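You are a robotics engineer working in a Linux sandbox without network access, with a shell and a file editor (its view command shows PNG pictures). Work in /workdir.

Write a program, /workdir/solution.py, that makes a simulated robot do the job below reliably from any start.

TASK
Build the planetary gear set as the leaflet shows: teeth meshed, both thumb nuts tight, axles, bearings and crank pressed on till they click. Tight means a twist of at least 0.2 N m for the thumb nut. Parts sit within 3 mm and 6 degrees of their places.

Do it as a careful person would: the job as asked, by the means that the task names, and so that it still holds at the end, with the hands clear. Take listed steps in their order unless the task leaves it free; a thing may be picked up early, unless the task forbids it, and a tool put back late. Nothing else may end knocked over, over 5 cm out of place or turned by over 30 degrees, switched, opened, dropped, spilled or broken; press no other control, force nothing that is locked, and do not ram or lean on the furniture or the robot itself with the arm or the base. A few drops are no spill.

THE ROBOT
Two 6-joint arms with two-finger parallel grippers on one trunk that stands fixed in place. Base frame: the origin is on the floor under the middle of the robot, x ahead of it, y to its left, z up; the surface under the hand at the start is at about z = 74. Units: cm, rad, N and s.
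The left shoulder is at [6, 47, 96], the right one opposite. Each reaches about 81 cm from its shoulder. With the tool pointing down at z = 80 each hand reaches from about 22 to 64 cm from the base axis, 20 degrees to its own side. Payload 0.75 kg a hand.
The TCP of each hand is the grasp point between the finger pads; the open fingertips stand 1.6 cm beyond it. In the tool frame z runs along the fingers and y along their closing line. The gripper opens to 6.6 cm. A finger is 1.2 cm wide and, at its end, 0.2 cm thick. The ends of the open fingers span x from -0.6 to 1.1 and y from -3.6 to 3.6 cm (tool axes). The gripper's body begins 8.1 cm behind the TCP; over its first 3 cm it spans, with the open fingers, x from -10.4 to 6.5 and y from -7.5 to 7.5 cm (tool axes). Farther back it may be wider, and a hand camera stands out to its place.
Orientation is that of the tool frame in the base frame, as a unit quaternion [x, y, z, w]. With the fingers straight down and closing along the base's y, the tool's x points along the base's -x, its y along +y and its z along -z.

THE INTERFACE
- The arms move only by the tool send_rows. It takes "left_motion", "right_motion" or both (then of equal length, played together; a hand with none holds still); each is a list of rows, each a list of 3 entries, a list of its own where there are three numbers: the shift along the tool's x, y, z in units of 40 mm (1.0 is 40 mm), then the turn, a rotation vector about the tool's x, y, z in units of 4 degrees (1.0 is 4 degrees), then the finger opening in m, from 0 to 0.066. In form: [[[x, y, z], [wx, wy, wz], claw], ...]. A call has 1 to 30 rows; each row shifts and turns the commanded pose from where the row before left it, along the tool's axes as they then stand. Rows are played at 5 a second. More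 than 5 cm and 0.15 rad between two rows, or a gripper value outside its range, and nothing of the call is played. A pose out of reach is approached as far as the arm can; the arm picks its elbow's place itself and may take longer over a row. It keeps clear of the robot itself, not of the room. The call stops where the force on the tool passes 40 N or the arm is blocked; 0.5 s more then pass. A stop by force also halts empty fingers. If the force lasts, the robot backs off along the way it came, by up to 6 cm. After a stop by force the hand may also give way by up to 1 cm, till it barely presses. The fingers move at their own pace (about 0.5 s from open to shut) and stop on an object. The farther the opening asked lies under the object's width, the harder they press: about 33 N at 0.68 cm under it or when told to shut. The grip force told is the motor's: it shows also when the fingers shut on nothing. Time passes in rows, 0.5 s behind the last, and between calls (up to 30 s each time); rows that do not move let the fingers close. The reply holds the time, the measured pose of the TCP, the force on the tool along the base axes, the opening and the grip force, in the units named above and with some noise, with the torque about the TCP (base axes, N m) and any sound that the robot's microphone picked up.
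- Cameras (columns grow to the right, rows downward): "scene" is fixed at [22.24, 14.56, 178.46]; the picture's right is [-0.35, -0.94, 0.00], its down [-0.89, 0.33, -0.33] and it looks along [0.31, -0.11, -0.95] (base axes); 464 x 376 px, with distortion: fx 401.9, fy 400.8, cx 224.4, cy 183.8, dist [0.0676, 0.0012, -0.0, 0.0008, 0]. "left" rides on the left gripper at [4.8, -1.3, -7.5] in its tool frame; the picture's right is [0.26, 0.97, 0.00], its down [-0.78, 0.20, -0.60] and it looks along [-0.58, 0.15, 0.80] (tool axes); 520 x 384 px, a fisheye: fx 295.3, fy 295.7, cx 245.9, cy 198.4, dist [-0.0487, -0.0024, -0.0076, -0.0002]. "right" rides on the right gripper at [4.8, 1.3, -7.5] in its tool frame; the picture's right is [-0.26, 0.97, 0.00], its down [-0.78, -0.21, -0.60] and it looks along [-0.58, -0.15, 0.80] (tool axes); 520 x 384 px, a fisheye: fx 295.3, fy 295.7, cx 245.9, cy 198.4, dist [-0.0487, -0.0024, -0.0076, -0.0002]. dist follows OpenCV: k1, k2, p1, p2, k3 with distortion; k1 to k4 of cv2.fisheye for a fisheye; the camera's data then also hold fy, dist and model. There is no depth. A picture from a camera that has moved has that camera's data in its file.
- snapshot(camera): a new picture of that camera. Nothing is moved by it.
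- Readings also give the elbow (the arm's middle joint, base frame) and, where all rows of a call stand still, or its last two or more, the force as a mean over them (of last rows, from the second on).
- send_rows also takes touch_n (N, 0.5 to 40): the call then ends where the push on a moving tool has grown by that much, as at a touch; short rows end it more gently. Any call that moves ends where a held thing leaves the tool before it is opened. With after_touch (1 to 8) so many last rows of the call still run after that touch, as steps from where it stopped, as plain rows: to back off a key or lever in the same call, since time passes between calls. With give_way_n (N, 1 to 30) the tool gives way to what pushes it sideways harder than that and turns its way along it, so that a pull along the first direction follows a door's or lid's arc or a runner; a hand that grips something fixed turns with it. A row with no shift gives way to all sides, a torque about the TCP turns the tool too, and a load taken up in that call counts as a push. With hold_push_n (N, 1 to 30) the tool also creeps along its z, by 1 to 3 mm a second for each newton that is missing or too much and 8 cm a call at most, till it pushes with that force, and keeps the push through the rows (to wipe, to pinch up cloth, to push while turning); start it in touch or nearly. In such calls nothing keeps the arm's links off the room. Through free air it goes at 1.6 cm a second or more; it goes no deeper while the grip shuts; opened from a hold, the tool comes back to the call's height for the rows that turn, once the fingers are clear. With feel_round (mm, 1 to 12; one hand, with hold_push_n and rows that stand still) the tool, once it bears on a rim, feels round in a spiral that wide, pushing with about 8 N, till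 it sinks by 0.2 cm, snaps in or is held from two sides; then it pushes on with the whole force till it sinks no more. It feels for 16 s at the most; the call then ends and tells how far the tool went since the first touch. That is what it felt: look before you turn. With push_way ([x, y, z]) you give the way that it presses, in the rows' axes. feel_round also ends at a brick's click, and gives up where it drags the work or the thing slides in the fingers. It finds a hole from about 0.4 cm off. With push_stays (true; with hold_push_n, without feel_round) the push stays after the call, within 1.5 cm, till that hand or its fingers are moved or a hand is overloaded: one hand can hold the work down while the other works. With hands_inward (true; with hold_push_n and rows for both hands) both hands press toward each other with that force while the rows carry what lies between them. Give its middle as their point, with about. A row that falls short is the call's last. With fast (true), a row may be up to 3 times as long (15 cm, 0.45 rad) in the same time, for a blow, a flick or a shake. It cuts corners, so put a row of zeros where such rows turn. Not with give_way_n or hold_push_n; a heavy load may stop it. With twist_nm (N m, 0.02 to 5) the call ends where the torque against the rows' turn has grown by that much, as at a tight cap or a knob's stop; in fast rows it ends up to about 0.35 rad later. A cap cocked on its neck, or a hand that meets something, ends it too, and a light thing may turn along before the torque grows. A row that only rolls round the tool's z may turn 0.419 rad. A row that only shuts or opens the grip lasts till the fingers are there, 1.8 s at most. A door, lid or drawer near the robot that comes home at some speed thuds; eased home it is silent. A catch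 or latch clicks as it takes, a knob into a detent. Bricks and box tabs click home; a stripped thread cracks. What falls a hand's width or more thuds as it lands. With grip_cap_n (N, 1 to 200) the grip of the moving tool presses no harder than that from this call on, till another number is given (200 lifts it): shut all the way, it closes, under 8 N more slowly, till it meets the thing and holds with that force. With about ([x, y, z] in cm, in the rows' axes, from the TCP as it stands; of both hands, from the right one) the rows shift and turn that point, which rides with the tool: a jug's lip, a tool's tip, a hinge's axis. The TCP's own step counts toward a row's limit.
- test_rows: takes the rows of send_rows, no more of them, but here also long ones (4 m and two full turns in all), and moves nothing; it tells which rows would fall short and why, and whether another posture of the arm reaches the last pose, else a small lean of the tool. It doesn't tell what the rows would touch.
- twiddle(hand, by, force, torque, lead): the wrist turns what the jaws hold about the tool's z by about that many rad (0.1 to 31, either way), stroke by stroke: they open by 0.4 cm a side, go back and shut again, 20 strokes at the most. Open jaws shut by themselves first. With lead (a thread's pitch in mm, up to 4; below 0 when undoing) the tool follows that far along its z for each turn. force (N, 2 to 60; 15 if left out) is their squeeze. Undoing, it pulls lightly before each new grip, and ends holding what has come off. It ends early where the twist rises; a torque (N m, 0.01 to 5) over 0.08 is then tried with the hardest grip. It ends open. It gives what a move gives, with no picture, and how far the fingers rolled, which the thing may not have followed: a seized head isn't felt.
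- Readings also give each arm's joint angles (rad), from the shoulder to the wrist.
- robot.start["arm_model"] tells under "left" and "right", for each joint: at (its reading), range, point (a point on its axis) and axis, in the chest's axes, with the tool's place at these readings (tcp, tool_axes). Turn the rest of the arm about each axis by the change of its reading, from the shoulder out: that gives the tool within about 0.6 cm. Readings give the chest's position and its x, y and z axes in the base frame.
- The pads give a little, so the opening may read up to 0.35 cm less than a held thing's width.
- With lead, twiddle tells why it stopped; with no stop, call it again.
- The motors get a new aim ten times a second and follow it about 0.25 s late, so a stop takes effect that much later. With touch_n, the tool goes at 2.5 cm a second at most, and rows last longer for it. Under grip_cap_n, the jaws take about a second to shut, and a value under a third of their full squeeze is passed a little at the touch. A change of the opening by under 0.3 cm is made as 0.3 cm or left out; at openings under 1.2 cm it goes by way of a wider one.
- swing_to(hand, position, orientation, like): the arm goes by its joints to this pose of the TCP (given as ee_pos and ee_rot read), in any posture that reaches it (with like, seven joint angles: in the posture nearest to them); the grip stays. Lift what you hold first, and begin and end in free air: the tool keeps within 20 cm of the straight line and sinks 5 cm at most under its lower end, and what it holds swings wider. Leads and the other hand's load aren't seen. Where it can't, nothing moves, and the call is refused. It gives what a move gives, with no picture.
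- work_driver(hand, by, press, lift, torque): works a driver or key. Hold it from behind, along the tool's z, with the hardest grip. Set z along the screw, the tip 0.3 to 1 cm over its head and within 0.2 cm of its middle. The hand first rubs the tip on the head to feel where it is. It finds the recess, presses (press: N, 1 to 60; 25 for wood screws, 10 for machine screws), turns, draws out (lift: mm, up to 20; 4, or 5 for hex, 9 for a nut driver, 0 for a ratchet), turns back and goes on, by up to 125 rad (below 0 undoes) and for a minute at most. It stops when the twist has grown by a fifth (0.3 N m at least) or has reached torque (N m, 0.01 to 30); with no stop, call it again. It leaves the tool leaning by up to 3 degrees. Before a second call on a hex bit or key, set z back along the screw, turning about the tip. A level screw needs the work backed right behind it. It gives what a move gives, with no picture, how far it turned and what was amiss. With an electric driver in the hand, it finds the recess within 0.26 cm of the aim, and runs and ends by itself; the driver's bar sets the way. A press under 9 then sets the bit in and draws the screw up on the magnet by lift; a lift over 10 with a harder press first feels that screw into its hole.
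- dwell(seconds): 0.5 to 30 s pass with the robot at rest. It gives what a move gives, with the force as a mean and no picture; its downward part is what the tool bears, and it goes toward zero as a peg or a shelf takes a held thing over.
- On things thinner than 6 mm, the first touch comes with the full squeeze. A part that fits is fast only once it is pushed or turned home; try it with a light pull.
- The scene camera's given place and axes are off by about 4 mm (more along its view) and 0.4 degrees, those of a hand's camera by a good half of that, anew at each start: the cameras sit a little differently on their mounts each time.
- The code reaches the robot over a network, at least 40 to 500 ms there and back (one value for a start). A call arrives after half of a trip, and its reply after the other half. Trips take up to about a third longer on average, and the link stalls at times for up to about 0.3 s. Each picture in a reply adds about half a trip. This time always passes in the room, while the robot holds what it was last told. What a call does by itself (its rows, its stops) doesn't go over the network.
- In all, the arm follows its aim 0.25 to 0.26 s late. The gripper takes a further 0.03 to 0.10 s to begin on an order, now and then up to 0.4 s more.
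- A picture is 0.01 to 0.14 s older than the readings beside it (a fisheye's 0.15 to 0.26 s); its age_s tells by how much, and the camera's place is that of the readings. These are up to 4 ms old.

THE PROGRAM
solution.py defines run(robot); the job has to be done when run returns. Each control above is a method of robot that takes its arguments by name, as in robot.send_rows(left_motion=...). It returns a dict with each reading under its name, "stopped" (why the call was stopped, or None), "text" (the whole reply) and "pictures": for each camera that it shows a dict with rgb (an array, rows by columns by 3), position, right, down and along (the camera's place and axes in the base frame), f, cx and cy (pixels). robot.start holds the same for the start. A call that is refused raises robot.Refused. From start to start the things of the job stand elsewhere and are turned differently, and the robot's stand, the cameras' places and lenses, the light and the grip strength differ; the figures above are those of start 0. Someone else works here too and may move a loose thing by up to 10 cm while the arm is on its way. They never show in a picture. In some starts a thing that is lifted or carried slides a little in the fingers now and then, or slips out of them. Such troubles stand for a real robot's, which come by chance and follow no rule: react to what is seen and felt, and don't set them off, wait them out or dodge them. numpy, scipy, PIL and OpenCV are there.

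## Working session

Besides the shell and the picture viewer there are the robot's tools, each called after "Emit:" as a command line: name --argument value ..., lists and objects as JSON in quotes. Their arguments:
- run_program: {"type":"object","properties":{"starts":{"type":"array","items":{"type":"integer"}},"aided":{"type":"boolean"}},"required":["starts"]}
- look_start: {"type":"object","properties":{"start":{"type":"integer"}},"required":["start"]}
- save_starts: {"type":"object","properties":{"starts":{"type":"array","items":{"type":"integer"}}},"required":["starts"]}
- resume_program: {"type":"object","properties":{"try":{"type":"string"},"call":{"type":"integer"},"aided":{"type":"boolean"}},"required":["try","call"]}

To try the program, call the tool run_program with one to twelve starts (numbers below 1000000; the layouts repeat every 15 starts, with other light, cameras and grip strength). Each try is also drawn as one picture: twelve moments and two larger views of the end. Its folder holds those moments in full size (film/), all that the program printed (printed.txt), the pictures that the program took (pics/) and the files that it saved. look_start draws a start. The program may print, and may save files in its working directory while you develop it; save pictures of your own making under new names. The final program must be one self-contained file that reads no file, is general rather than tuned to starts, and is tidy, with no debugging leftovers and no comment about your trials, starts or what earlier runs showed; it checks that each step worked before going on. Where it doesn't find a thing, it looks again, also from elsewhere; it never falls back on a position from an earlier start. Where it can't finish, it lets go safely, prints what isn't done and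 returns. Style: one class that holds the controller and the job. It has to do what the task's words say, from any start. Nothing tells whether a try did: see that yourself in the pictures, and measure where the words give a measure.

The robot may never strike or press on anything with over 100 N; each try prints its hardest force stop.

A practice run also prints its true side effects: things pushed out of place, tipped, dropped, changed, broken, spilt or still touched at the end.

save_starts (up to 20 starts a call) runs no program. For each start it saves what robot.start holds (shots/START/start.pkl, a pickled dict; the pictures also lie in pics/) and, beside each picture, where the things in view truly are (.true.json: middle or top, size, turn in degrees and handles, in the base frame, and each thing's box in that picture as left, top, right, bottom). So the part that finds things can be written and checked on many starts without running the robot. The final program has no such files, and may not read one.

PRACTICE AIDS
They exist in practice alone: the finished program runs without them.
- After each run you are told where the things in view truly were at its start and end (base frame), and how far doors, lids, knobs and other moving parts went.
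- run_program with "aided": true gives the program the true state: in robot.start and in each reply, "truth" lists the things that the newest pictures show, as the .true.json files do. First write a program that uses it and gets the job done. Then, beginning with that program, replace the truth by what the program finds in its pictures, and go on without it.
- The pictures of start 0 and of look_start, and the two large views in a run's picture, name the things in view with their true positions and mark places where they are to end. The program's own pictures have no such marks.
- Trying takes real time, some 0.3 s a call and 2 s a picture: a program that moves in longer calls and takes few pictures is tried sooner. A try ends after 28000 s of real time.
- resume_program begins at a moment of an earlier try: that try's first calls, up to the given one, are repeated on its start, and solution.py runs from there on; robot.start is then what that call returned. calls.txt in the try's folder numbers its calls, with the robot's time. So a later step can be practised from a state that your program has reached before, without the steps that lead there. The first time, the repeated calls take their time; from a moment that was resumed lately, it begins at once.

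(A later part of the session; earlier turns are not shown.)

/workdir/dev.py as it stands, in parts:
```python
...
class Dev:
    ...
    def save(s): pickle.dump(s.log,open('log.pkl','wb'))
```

View /tmp/end047_0.png

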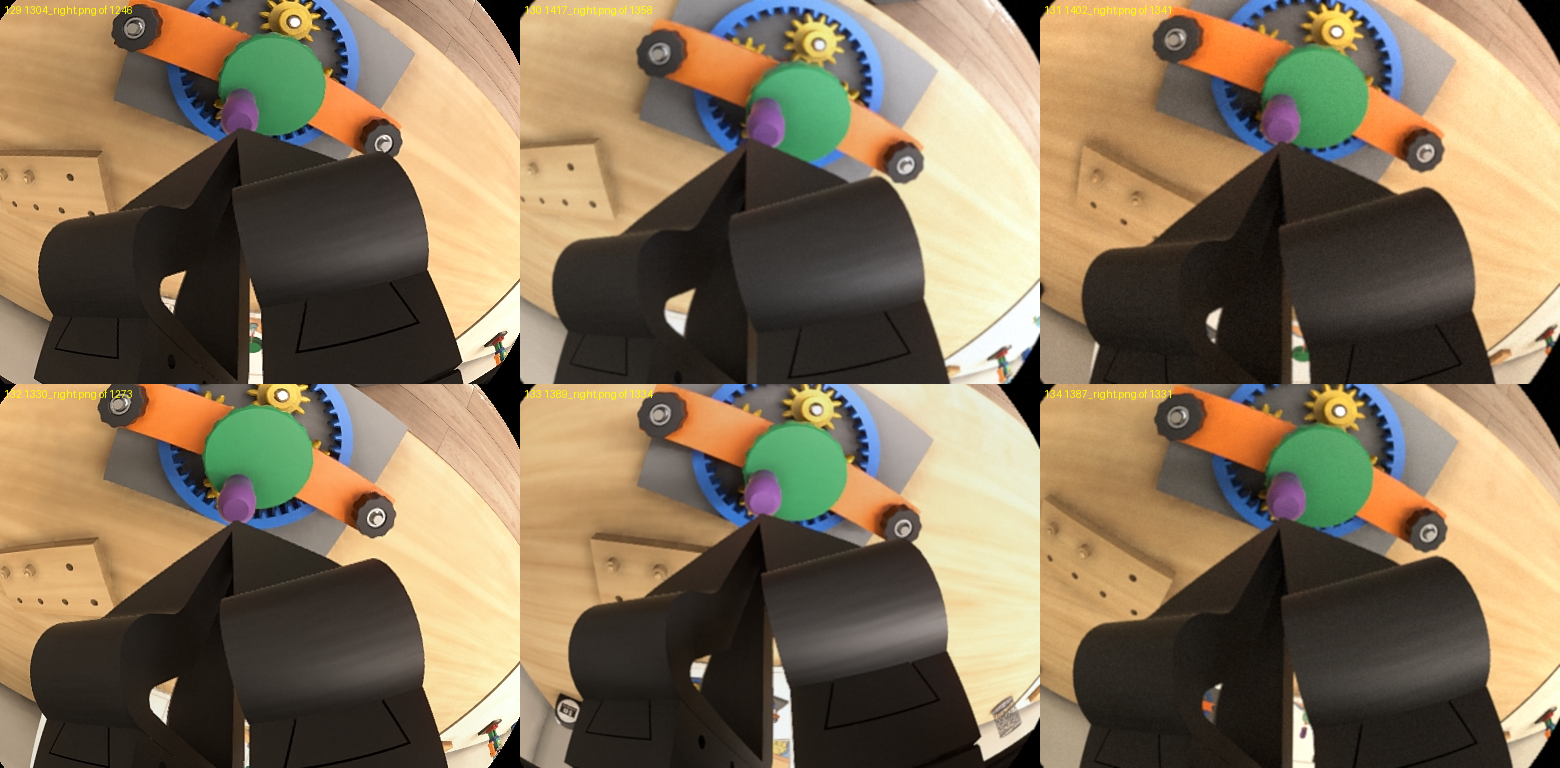

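View /tmp/end047_1.png

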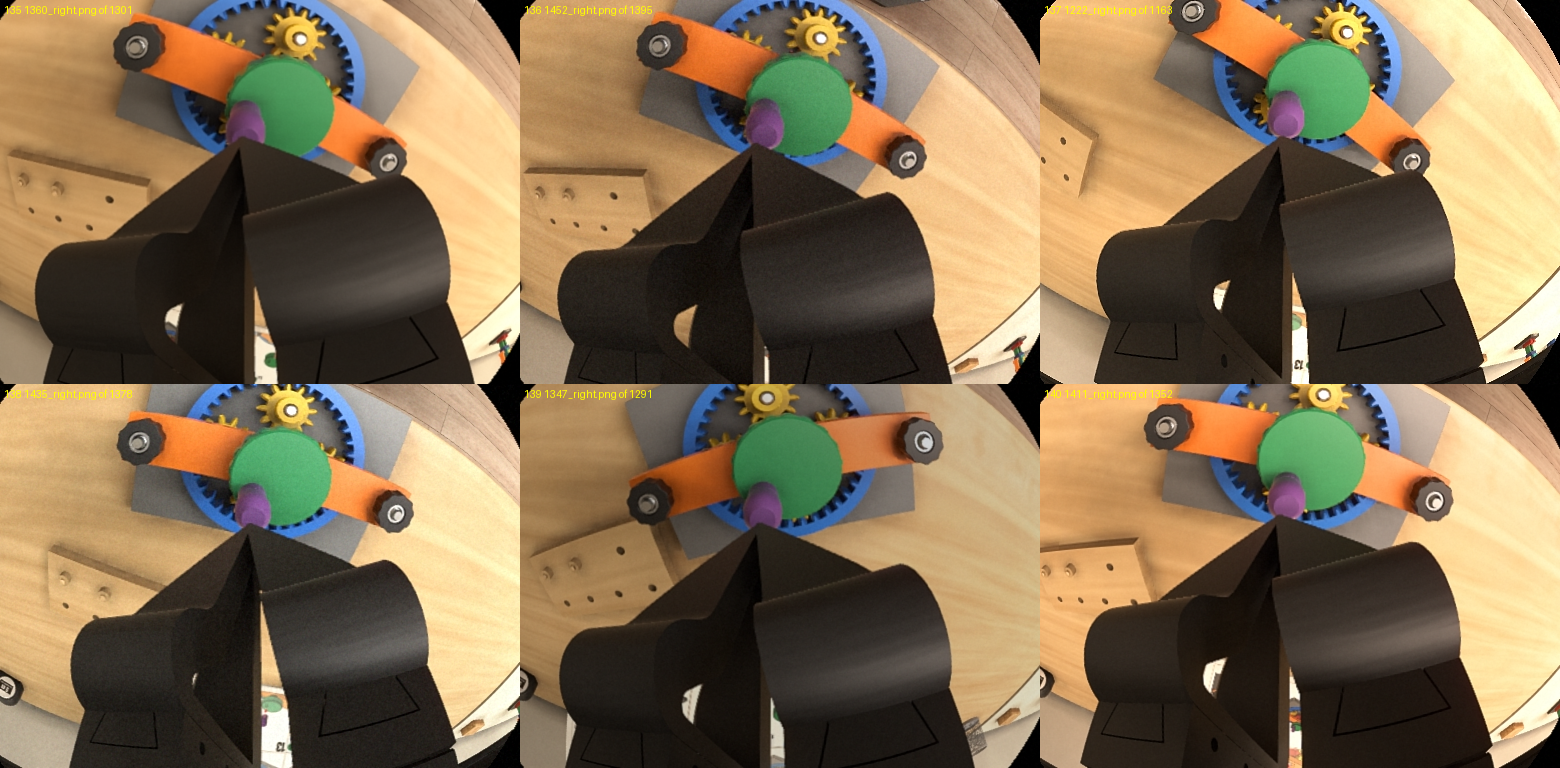

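```bash
cd /workdir; cat > /tmp/mont047b.py <<'E'
from PIL import Image, ImageDraw
import glob, numpy as np, cv2
M=Image.new('RGB',(4*360,3*300))
for i,s in enumerate(range(129,141)):
    f=sorted(glob.glob(f'runs/047_start{s}/film/*'))[-1]
    im=Image.open(f).convert('RGB'); a=np.array(im)
    h=cv2.cvtColor(a,cv2.COLOR_RGB2HSV)
    m=((h[...,0]>45)&(h[...,0]<90)&(h[...,1]>80)&(h[...,2]>40)).astype(np.uint8)
    n,l,st,c=cv2.connectedComponentsWithStats(m); k=1+np.argmax(st[1:,4]); x,y=c[k]
    im=im.crop((int(x-60),int(y-50),int(x+60),int(y+50))).resize((360,300),Image.LANCZOS)
    ImageDraw.Draw(im).text((4,4),str(s),fill=(255,0,0)); M.paste(im,((i%4)*360,(i//4)*300))
M.save('/tmp/end047_scene.png')
E
python3 /tmp/mont047b.py; sed -n 1955,2172p solution.py; for s in $(seq 129 140); do echo "== $s"; cat runs/047_start$s/printed.txt; done
```

```text
            view = self.look(hand)
            self.measure_plate(view)
            angle = peg_turn(view, crank.frame)
            crank.frame = crank.frame @ upright(0, 0, 0, angle)
            if attempt and abs(wrap(angle)) < 0.15:
                return apply(self.on_plate(crank.frame), PEG)
            azimuth = facing + np.clip(wrap(yaw_of(crank.frame) + np.pi - facing), -1.7, 1.7) + 0.2 * attempt
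        raise Mishap("the crank's peg isn't to be seen")

    def sits(self, part, seat, above, aside=0.4):
        """Whether a part that isn't held stands over its seat, no more than so much above it and aside."""
        frame = self.on_plate(part.frame)
        return (part is not self.carried and lean_of(frame) < 10 and frame[2, 3] < seat[2] + above
                and apart(frame[:3, 3], seat) < aside)

    def put_on(self, part, seat, mouth):
        """Fetches a part and puts it onto its seat, as far as that goes with it in the fingers."""
        hand, kind = "right", part.kind
        lowest = seat + (kind == "bearing") * 0.6 * UP
        self.fetch(part, self.plate.frame @ pose(lowest))
        if kind == "ring":
            self.lay_ring(part, seat)
        else:
            self.insert(part, lowest, mouth)
        if kind == "nut":
            self.screw_down(part, seat)
        elif kind in PRESSED and kind != "bearing":
            self.press_home(hand, 0 if kind == "knob" else 17, part.held[:3, 3])
        elif kind in ("sun", "collar"):
            self.push(hand, 5, part.held[:3, 3])
            self.push(hand, 0, part.held[:3, 3])
        self.release(hand, part)
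        part.frame = self.plate.frame @ upright(*seat, yaw_of(self.on_plate(part.frame)))

    def install(self, part, seat, mouth):
        """Brings a part onto its seat from wherever it is, makes it fast there, and checks it.

        Axles and the knob are checked by their click alone, other pressed parts by their click and a look.
        """
        kind, before = part.kind, self.reply
        if self.site_fault(self.plate_state()) > 1.5 and not self.built("ring"):
            self.bring_plate_near()
        if kind in PRESSED:
            part.fast = not self.clicks_due
        if kind == "knob" and not part.fast:
            seat = self.find_peg(part)
        if kind == "planet" and self.ring_shift(seat) > CRAMPED:
            self.persist(self.install, self.built("ring")[0], PLATE_TOP * UP, PLATE_TOP)
        if kind == "ring" and self.sits(part, seat, HOME, 1.0):
            self.centre_ring(part, seat)
        elif not part.fast and not self.sits(part, seat, PLAY.get(kind, HOME)):
            self.put_on(part, seat, mouth)
        elif kind == "nut" and not part.fast:
            self.grasp("right", part, holds_of(kind, 0.0, False)[0])
            self.screw_down(part, seat)
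            self.release("right", part)
        part.seated = True
        for most in (33, 40):
            if kind in FACES and self.clicks_due:
                self.press_on(part, seat, most)
        if kind in ("axle", "knob"):
            part.lost = bool(self.clicks_due)
        elif self.reply is not before:
            self.insist(self.inspect(part, seat), part)
        home = {"nut": part.fast and self.sits(part, seat, HOME), "ring": self.sits(part, seat, HOME, 0.18)}.get(
            kind, kind in PRESSED or self.sits(part, seat, PLAY.get(kind, HOME)))
        if not home or (kind in FACES and self.clicks_due):
            part.fast, part.strayed = False, True
            raise Mishap(f"the {kind} isn't home")
        at = np.r_[self.on_plate(part.frame)[:2, 3], seat[2]] if kind in ("ring", "knob") else seat
        part.frame, part.built = self.plate.frame @ upright(*at, yaw_of(self.on_plate(part.frame))), True

    # ------------------------------------------------------------ the job

    def find_plate(self):
        """Looks for the plate where it was, and then all over the table; gives the view that shows it."""
        hand = "right"
        for place, turned in [(self.plate.frame[:3, 3], turned) for turned in (0, 0.5, -0.5)] + [
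                (np.array([x, -y, TABLE]), 0) for x, y in OUTLOOKS]:
            self.travel(hand, self.outlook(hand, place, 91, turned))
            view = self.look(hand)
            if self.trace_plate(view):
                self.spot_plate(view)
                self.level_plate()
                self.plate.lost = False
                return view
        raise RuntimeError("the base plate is nowhere to be seen")

    def sockets(self, kind):
        """The places at which a part's foot may be in or on a seat of the plate or a place of the rack."""
        feet = [apply(self.plate.frame, np.r_[seat[:2], z]) for other, seat, mouth in STEPS if other == kind
                for z in np.arange(seat[2], mouth + 0.1, 0.25)]
        return np.array(feet + [apply(self.loose("rack")[0].frame, at) for at in RACK.get(kind, ())])

    def locate(self, part, views, place, reach):
        """Seeks a part round a place in several views, in any attitude; gives the best frame and its merit."""
        kind, colour = part.kind, SHAPES[part.kind]["colour"]
        known = [other for other in self.others(part) if not other.lost]
        alike = [(SHAPES["post"], self.plate.frame @ pose(post)) for post in POSTS]
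        alike += [(SHAPES["shaft"], other.frame) for other in known if other.kind == "sun"]
        grounds = ("plate", "rack", "bearing") if kind == "axle" else ("plate", "rack")
        alike += [(SHAPES[other.kind], other.frame) for other in known if other.kind not in grounds
                  and SHAPES[other.kind]["colour"] in (set(VIVID) & {colour} or (None, "white", "dark"))]
        for view in views:
            masked = view["blind"].copy()
            for other in alike:
                paint(view, *other, masked)
            view["masked"] = cv2.dilate(masked, np.ones((7, 7), np.uint8))
        steps = np.arange(-reach, reach, 0.25)
        grid = np.stack(np.meshgrid(steps, steps), axis=-1).reshape(-1, 2) + place[:2]
        grid = grid[(apart(grid, place) < reach) & (grid[:, 0] > self.front) & (grid[:, 0] < BENCH[1, 0])]
        grid, options, fits = np.c_[grid, ground(grid, known)], [], []
        for axes in attitudes(kind):
            lying = resting(kind, pose(-axes[:, 2] * SHAPES[kind]["height"] / 2, axes))
            feet = grid + lying[:3, 3] - TABLE * UP
            feet = np.vstack([feet, self.sockets(kind)]) if lean_of(lying) < 4 else feet
            for some in filter(len, (feet[self.over_plate(feet)], feet[~self.over_plate(feet)])):
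                options += likely_frames(views, self.form_of(kind, pose(some[0], axes)), axes, some)
        spin = TOOTH_PITCH.get(kind, 0.1 if kind == "bridge" else EXACT)
        for _, frame in sorted(options, key=lambda option: 0.01 * apart(option[1][:3, 3], place) - option[0])[:12]:
            standing = lean_of(frame) < 4
            unlikely = 0.01 * apart(frame[:3, 3], place) + (0 if standing else 0.15 if part.held is None else 0.02)
            for lean in (0.005, 0.2) if standing else (0.02, 0.15):
                doubt = part_doubt(frame, 0.3, 0.12 + lean, lean, spin)
                share, fit = fit_views(views, self.form_of(kind, frame), frame, doubt)
                if lean_of(inverse(frame) @ fit) < 30:
                    fits.append((fit, share - 0.3 * lean - unlikely))
        return max(fits, key=lambda fit: fit[1], default=(None, 0.0))

    def look_round(self, part, place, height):
        """Three views of a place from different sides, with the fingertips as near to a height as may be."""
        hand, views = nearer_hand(place), []
        points = hand_points(hand, OPEN)
        for turned in (0, 0.7, -0.7):
            tools = [self.outlook(hand, place, level, turned) for level in np.arange(height, 92)]
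            tool = next((tool for tool in tools if clearance(apply(tool, points), self.others(part)) > 1), tools[-1])
            self.travel(hand, tool, OPEN)
            views.append(self.look(hand))
        return views

    def find(self, part):
        """Looks for a lost part where it was and then all over the table; what seems to be it is checked from near."""
        if self.working:
            self.rise(self.working, self.tips(self.working)[2] + 2, pace=1)
        form, last = SHAPES[part.kind], part.frame[:3, 3]
        spots = [np.array([x, side * y, TABLE]) for x, y in OUTLOOKS for side in (1, -1)]
        for place in [np.r_[last[:2], TABLE + 1], *sorted(spots, key=lambda spot: apart(spot, last))]:
            frame, merit = self.locate(part, self.look_round(part, place, 89), place, 13)
            if merit > 0.3:
                middle = apply(frame, form["height"] / 2 * UP)
                top = apply(frame, surface_of(part.kind))[:, 2].max()
                height = min(top + 3.5 + form["radius"] + 2 * (part.kind == "sun"), 89)
                frame, merit = self.locate(part, self.look_round(part, middle, height), middle, 2.5)
                if merit > (0.42 if part.kind == "axle" else 0.55):
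                    part.frame = levelled(frame) if lean_of(frame) < 7 else frame
                    part.lost, part.seated, part.strayed = False, False, True
                    return
        raise RuntimeError(f"the {part.kind} is nowhere to be seen")

    def put_down(self):
        """Puts the carried part on the first free place that the hand serves well."""
        hand, part = self.working, self.carried
        places = self.free_places(hand, part)[:60:6]
        merits = [min(self.best_pose(hand, part, part.held, place, LEAVING)[1], 3) for place in places]
        self.set_down(hand, part, places[np.argmax(merits)])

    def persist(self, action, part, *arguments):
        """Does something with a part, and begins anew after each mishap."""
        for _ in range(8):
            try:
                if self.plate.lost:
                    self.find_plate()
                elif self.carried:
                    self.put_down()
                if part.lost:
                    self.find(part)
                return action(part, *arguments)
            except Mishap as mishap:
                print(f"Trying again: {mishap}.")
        raise RuntimeError(f"the {part.kind} can't be handled")

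    def do_step(self, kind, seat, mouth):
        part = min(self.loose(kind), key=lambda part: apart(part.frame[:3, 3], SHOULDER["right"]))
        self.clicks_due += kind in PRESSED
        self.persist(self.install, part, seat, mouth)

    def let_go(self):
        """Puts down what is still held and takes the hand clear."""
        hand, part = self.working, self.carried
        try:
            if part:
                self.put_down()
        except (Mishap, RuntimeError, self.robot.Refused) as trouble:
            print(f"The {part.kind} can't be put on the table: {trouble}.")
        try:
            if self.carried:
                self.release(hand, part)
            self.park()
        except (Mishap, RuntimeError, self.robot.Refused) as trouble:
            print(f"The hand can't be taken clear: {trouble}.")

    def build(self):
        """Does the job, or as much of it as can be done."""
        steps = list(STEPS)
        try:
            self.set_up()
            self.bring_plate_near()
            while steps:
                self.do_step(*steps[0])
                steps.pop(0)
        except (Mishap, RuntimeError, self.robot.Refused) as trouble:
            print(f"Stopping: {trouble}.")
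        self.let_go()
        print("Not mounted: " + ", ".join(kind for kind, _, _ in steps) + "." if steps else "The gear set is built.")


def run(robot):
    GearSetBuilder(robot).build()
== 129
The gear set is built.
== 130
Trying again: the bridge isn't where it was.
The gear set is built.
== 131
Trying again: the planet isn't where it was.
The gear set is built.
== 132
The gear set is built.
== 133
Trying again: the axle doesn't go onto its seat.
Trying again: the crank isn't where it was.
The gear set is built.
== 134
The gear set is built.
== 135
Trying again: the bridge isn't where it was.
Trying again: the knob slipped out of the fingers.
The gear set is built.
== 136
Trying again: the planet isn't where it was.
Trying again: the plate isn't where it was.
Trying again: the plate isn't where it was.
The gear set is built.
== 137
Trying again: the planet isn't where it was.
Trying again: a place of the bridge is out of reach.
The gear set is built.
== 138
Trying again: the ring isn't home.
Trying again: the plate isn't where it was.
The gear set is built.
== 139
Trying again: the sleeve isn't where it was.
Trying again: the plate isn't where it was.
The gear set is built.
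== 140
Trying again: the plate isn't where it was.
Trying again: the knob slipped out of the fingers.
The gear set is built.
```

View /tmp/end047_scene.png

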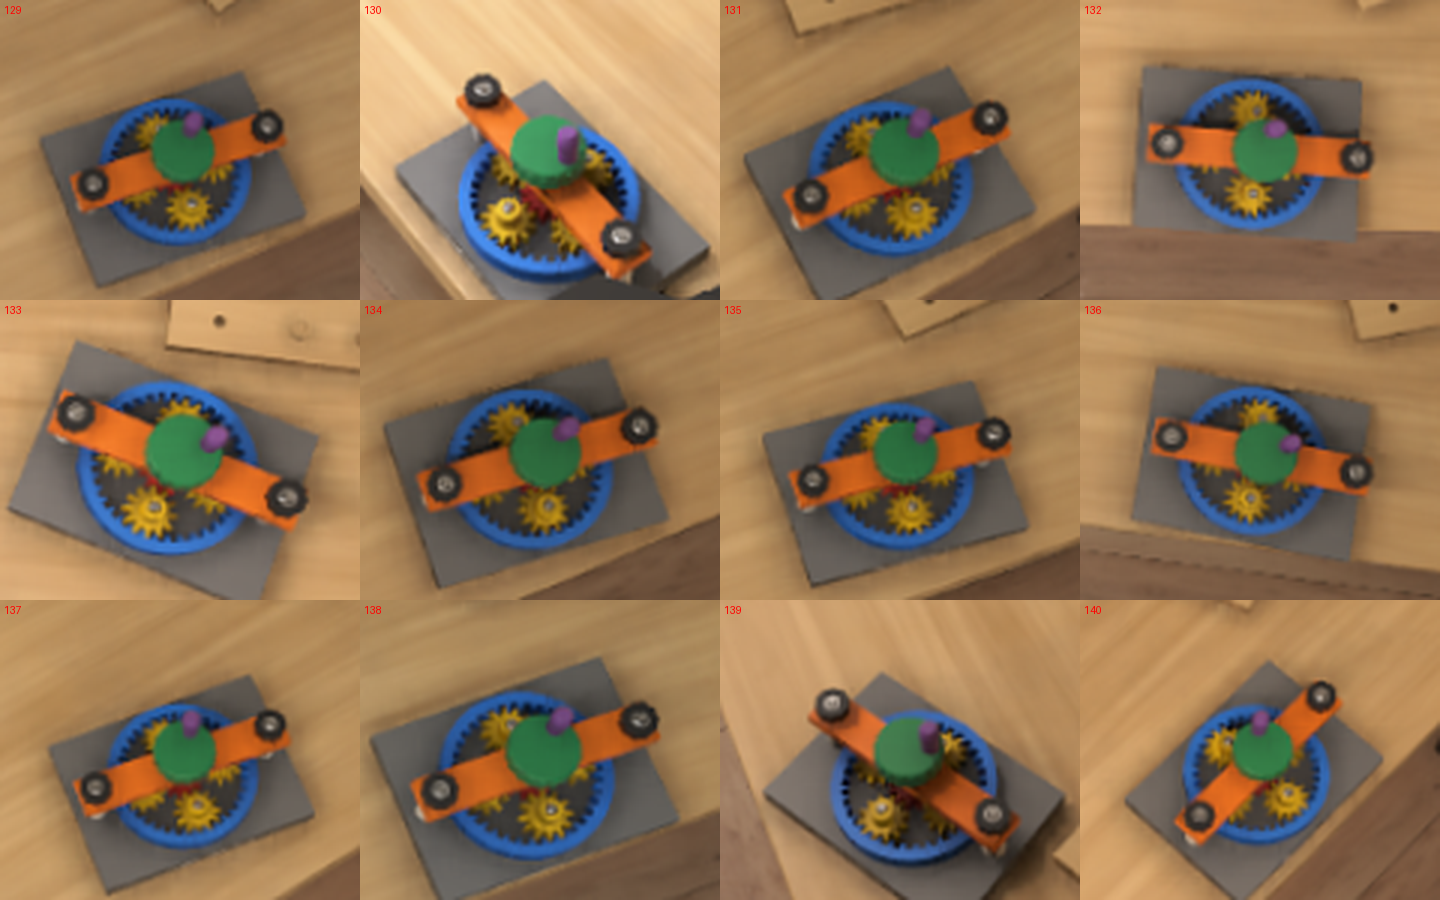

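```bash
cd /workdir; grep -n "def screw_down" -A48 solution.py; grep -n "clicks_due" solution.py | head; grep -nE "open\(|pickle|np\.load|imread|imwrite|truth|\.save\(" solution.py; python3 -m py_compile solution.py && echo compiles; cmp solution.py runs/047_start140/solution.py && echo "same as tested"; grep -c "^class " solution.py; grep "^class " solution.py
```

```text
1878:    def screw_down(self, nut, seat):
1879-        """Runs a held nut down its post in strokes of the wrist, and pulls it tight."""
1880-        hand, turned, frictions = "right", 0.0, [0.04]
1881-        self.carried = None
1882-        for stroke in range(16):
1883-            start = self.joints(hand)[5]
1884-            stopped = self.roll(hand, 2.4 - start, pace=0.3, twist_nm=0.15)["stopped"]
1885-            turned += self.joints(hand)[5] - start
1886-            nut.fast = bool(stopped) and self.tighten(TIGHT + max(np.median(frictions), 0.03))
1887-            if nut.fast:
1888-                break
1889-            frictions.append(self.reply[hand + "_ft_torque"][2])
1890-            if stroke == 0 or stopped:
1891-                self.push(hand, 0, NUT_FOOT)
1892-            if not self.regrip(nut, seat + max(THREAD - LEAD * turned, 0) * UP):
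1893-                break
1894-
1895-    def tighten(self, twist):
1896-        """Turns a nut on in small steps, pressing the plate down so that it stays; tells whether it got tight."""
1897-        hand, twists = "right", [0.0]
1898-        self.push(hand, 14, NUT_FOOT)
1899-        while len(twists) <= 10 and abs(self.opening(hand) - GRIPS["nut"][1]) < 0.5:
1900-            if np.mean(twists[-2:]) > twist:
1901-                self.push(hand, 0, NUT_FOOT)
1902-                return True
1903-            twists.append(self.roll(hand, 0.05, rest=2)[hand + "_ft_torque"][2])
1904-        return False
1905-
1906-    def press_on(self, part, seat, most):
1907-        """Presses a part that stands in its mouth home with upright fingertips; an axle is pressed on its flange."""
1908-        hand, (opening, height) = "right", FACES[part.kind]
1909-        self.level_plate()
1910-        face, over = seat + height * UP, SHAPES[part.kind]["height"] - height + 1.5
1911-        yaws = [0, np.pi] if part.kind == "bearing" and self.built("bridge") else None
1912-        tool = self.planned_pose(hand, part, inverse(hand_pose([0, 0, height + 0.5], 0)), self.plate.frame @ pose(seat),
1913-                                 0, yaws, TABLE + face[2] + over + 0.5)
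1914-        self.travel(hand, raised(tool, over), 2.0 if part.kind == "axle" else opening)
1915-        self.measure_plate(self.look(hand))
1916-        self.go(hand, shifted(tool, apply(self.plate.frame, face + 1.2 * UP) - apply(tool, TIPS)), pace=0.7)
1917-        if part.kind == "bearing":
1918-            rim = pose(apply(self.plate.frame, face + 0.6 * UP), tool[:3, :3])
1919-            self.rub_in(hand, pose(TIPS), rim, 0.22, 4, 0.02)
1920-        else:
1921-            self.come_down(hand, apply(self.plate.frame, face + 0.4 * UP))
1922-        if part.kind == "axle":
1923-            self.grip(hand, opening)
1924-        self.press_home(hand, most)
1925-        if part.kind == "axle":
1926-            self.grip(hand, 2.0)
921:        self.clicks_due = 0
970:        self.clicks_due = max(self.clicks_due + heard.count("pop") - heard.count("snap") - heard.count("click"), 0)
1543:            if not self.clicks_due or self.reply["stopped"] or (force > 8 and self.load(hand) > most):
1998:            part.fast = not self.clicks_due
2013:            if kind in FACES and self.clicks_due:
2016:            part.lost = bool(self.clicks_due)
2021:        if not home or (kind in FACES and self.clicks_due):
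2138:        self.clicks_due += kind in PRESSED
compiles
same as tested
1
class GearSetBuilder:
```

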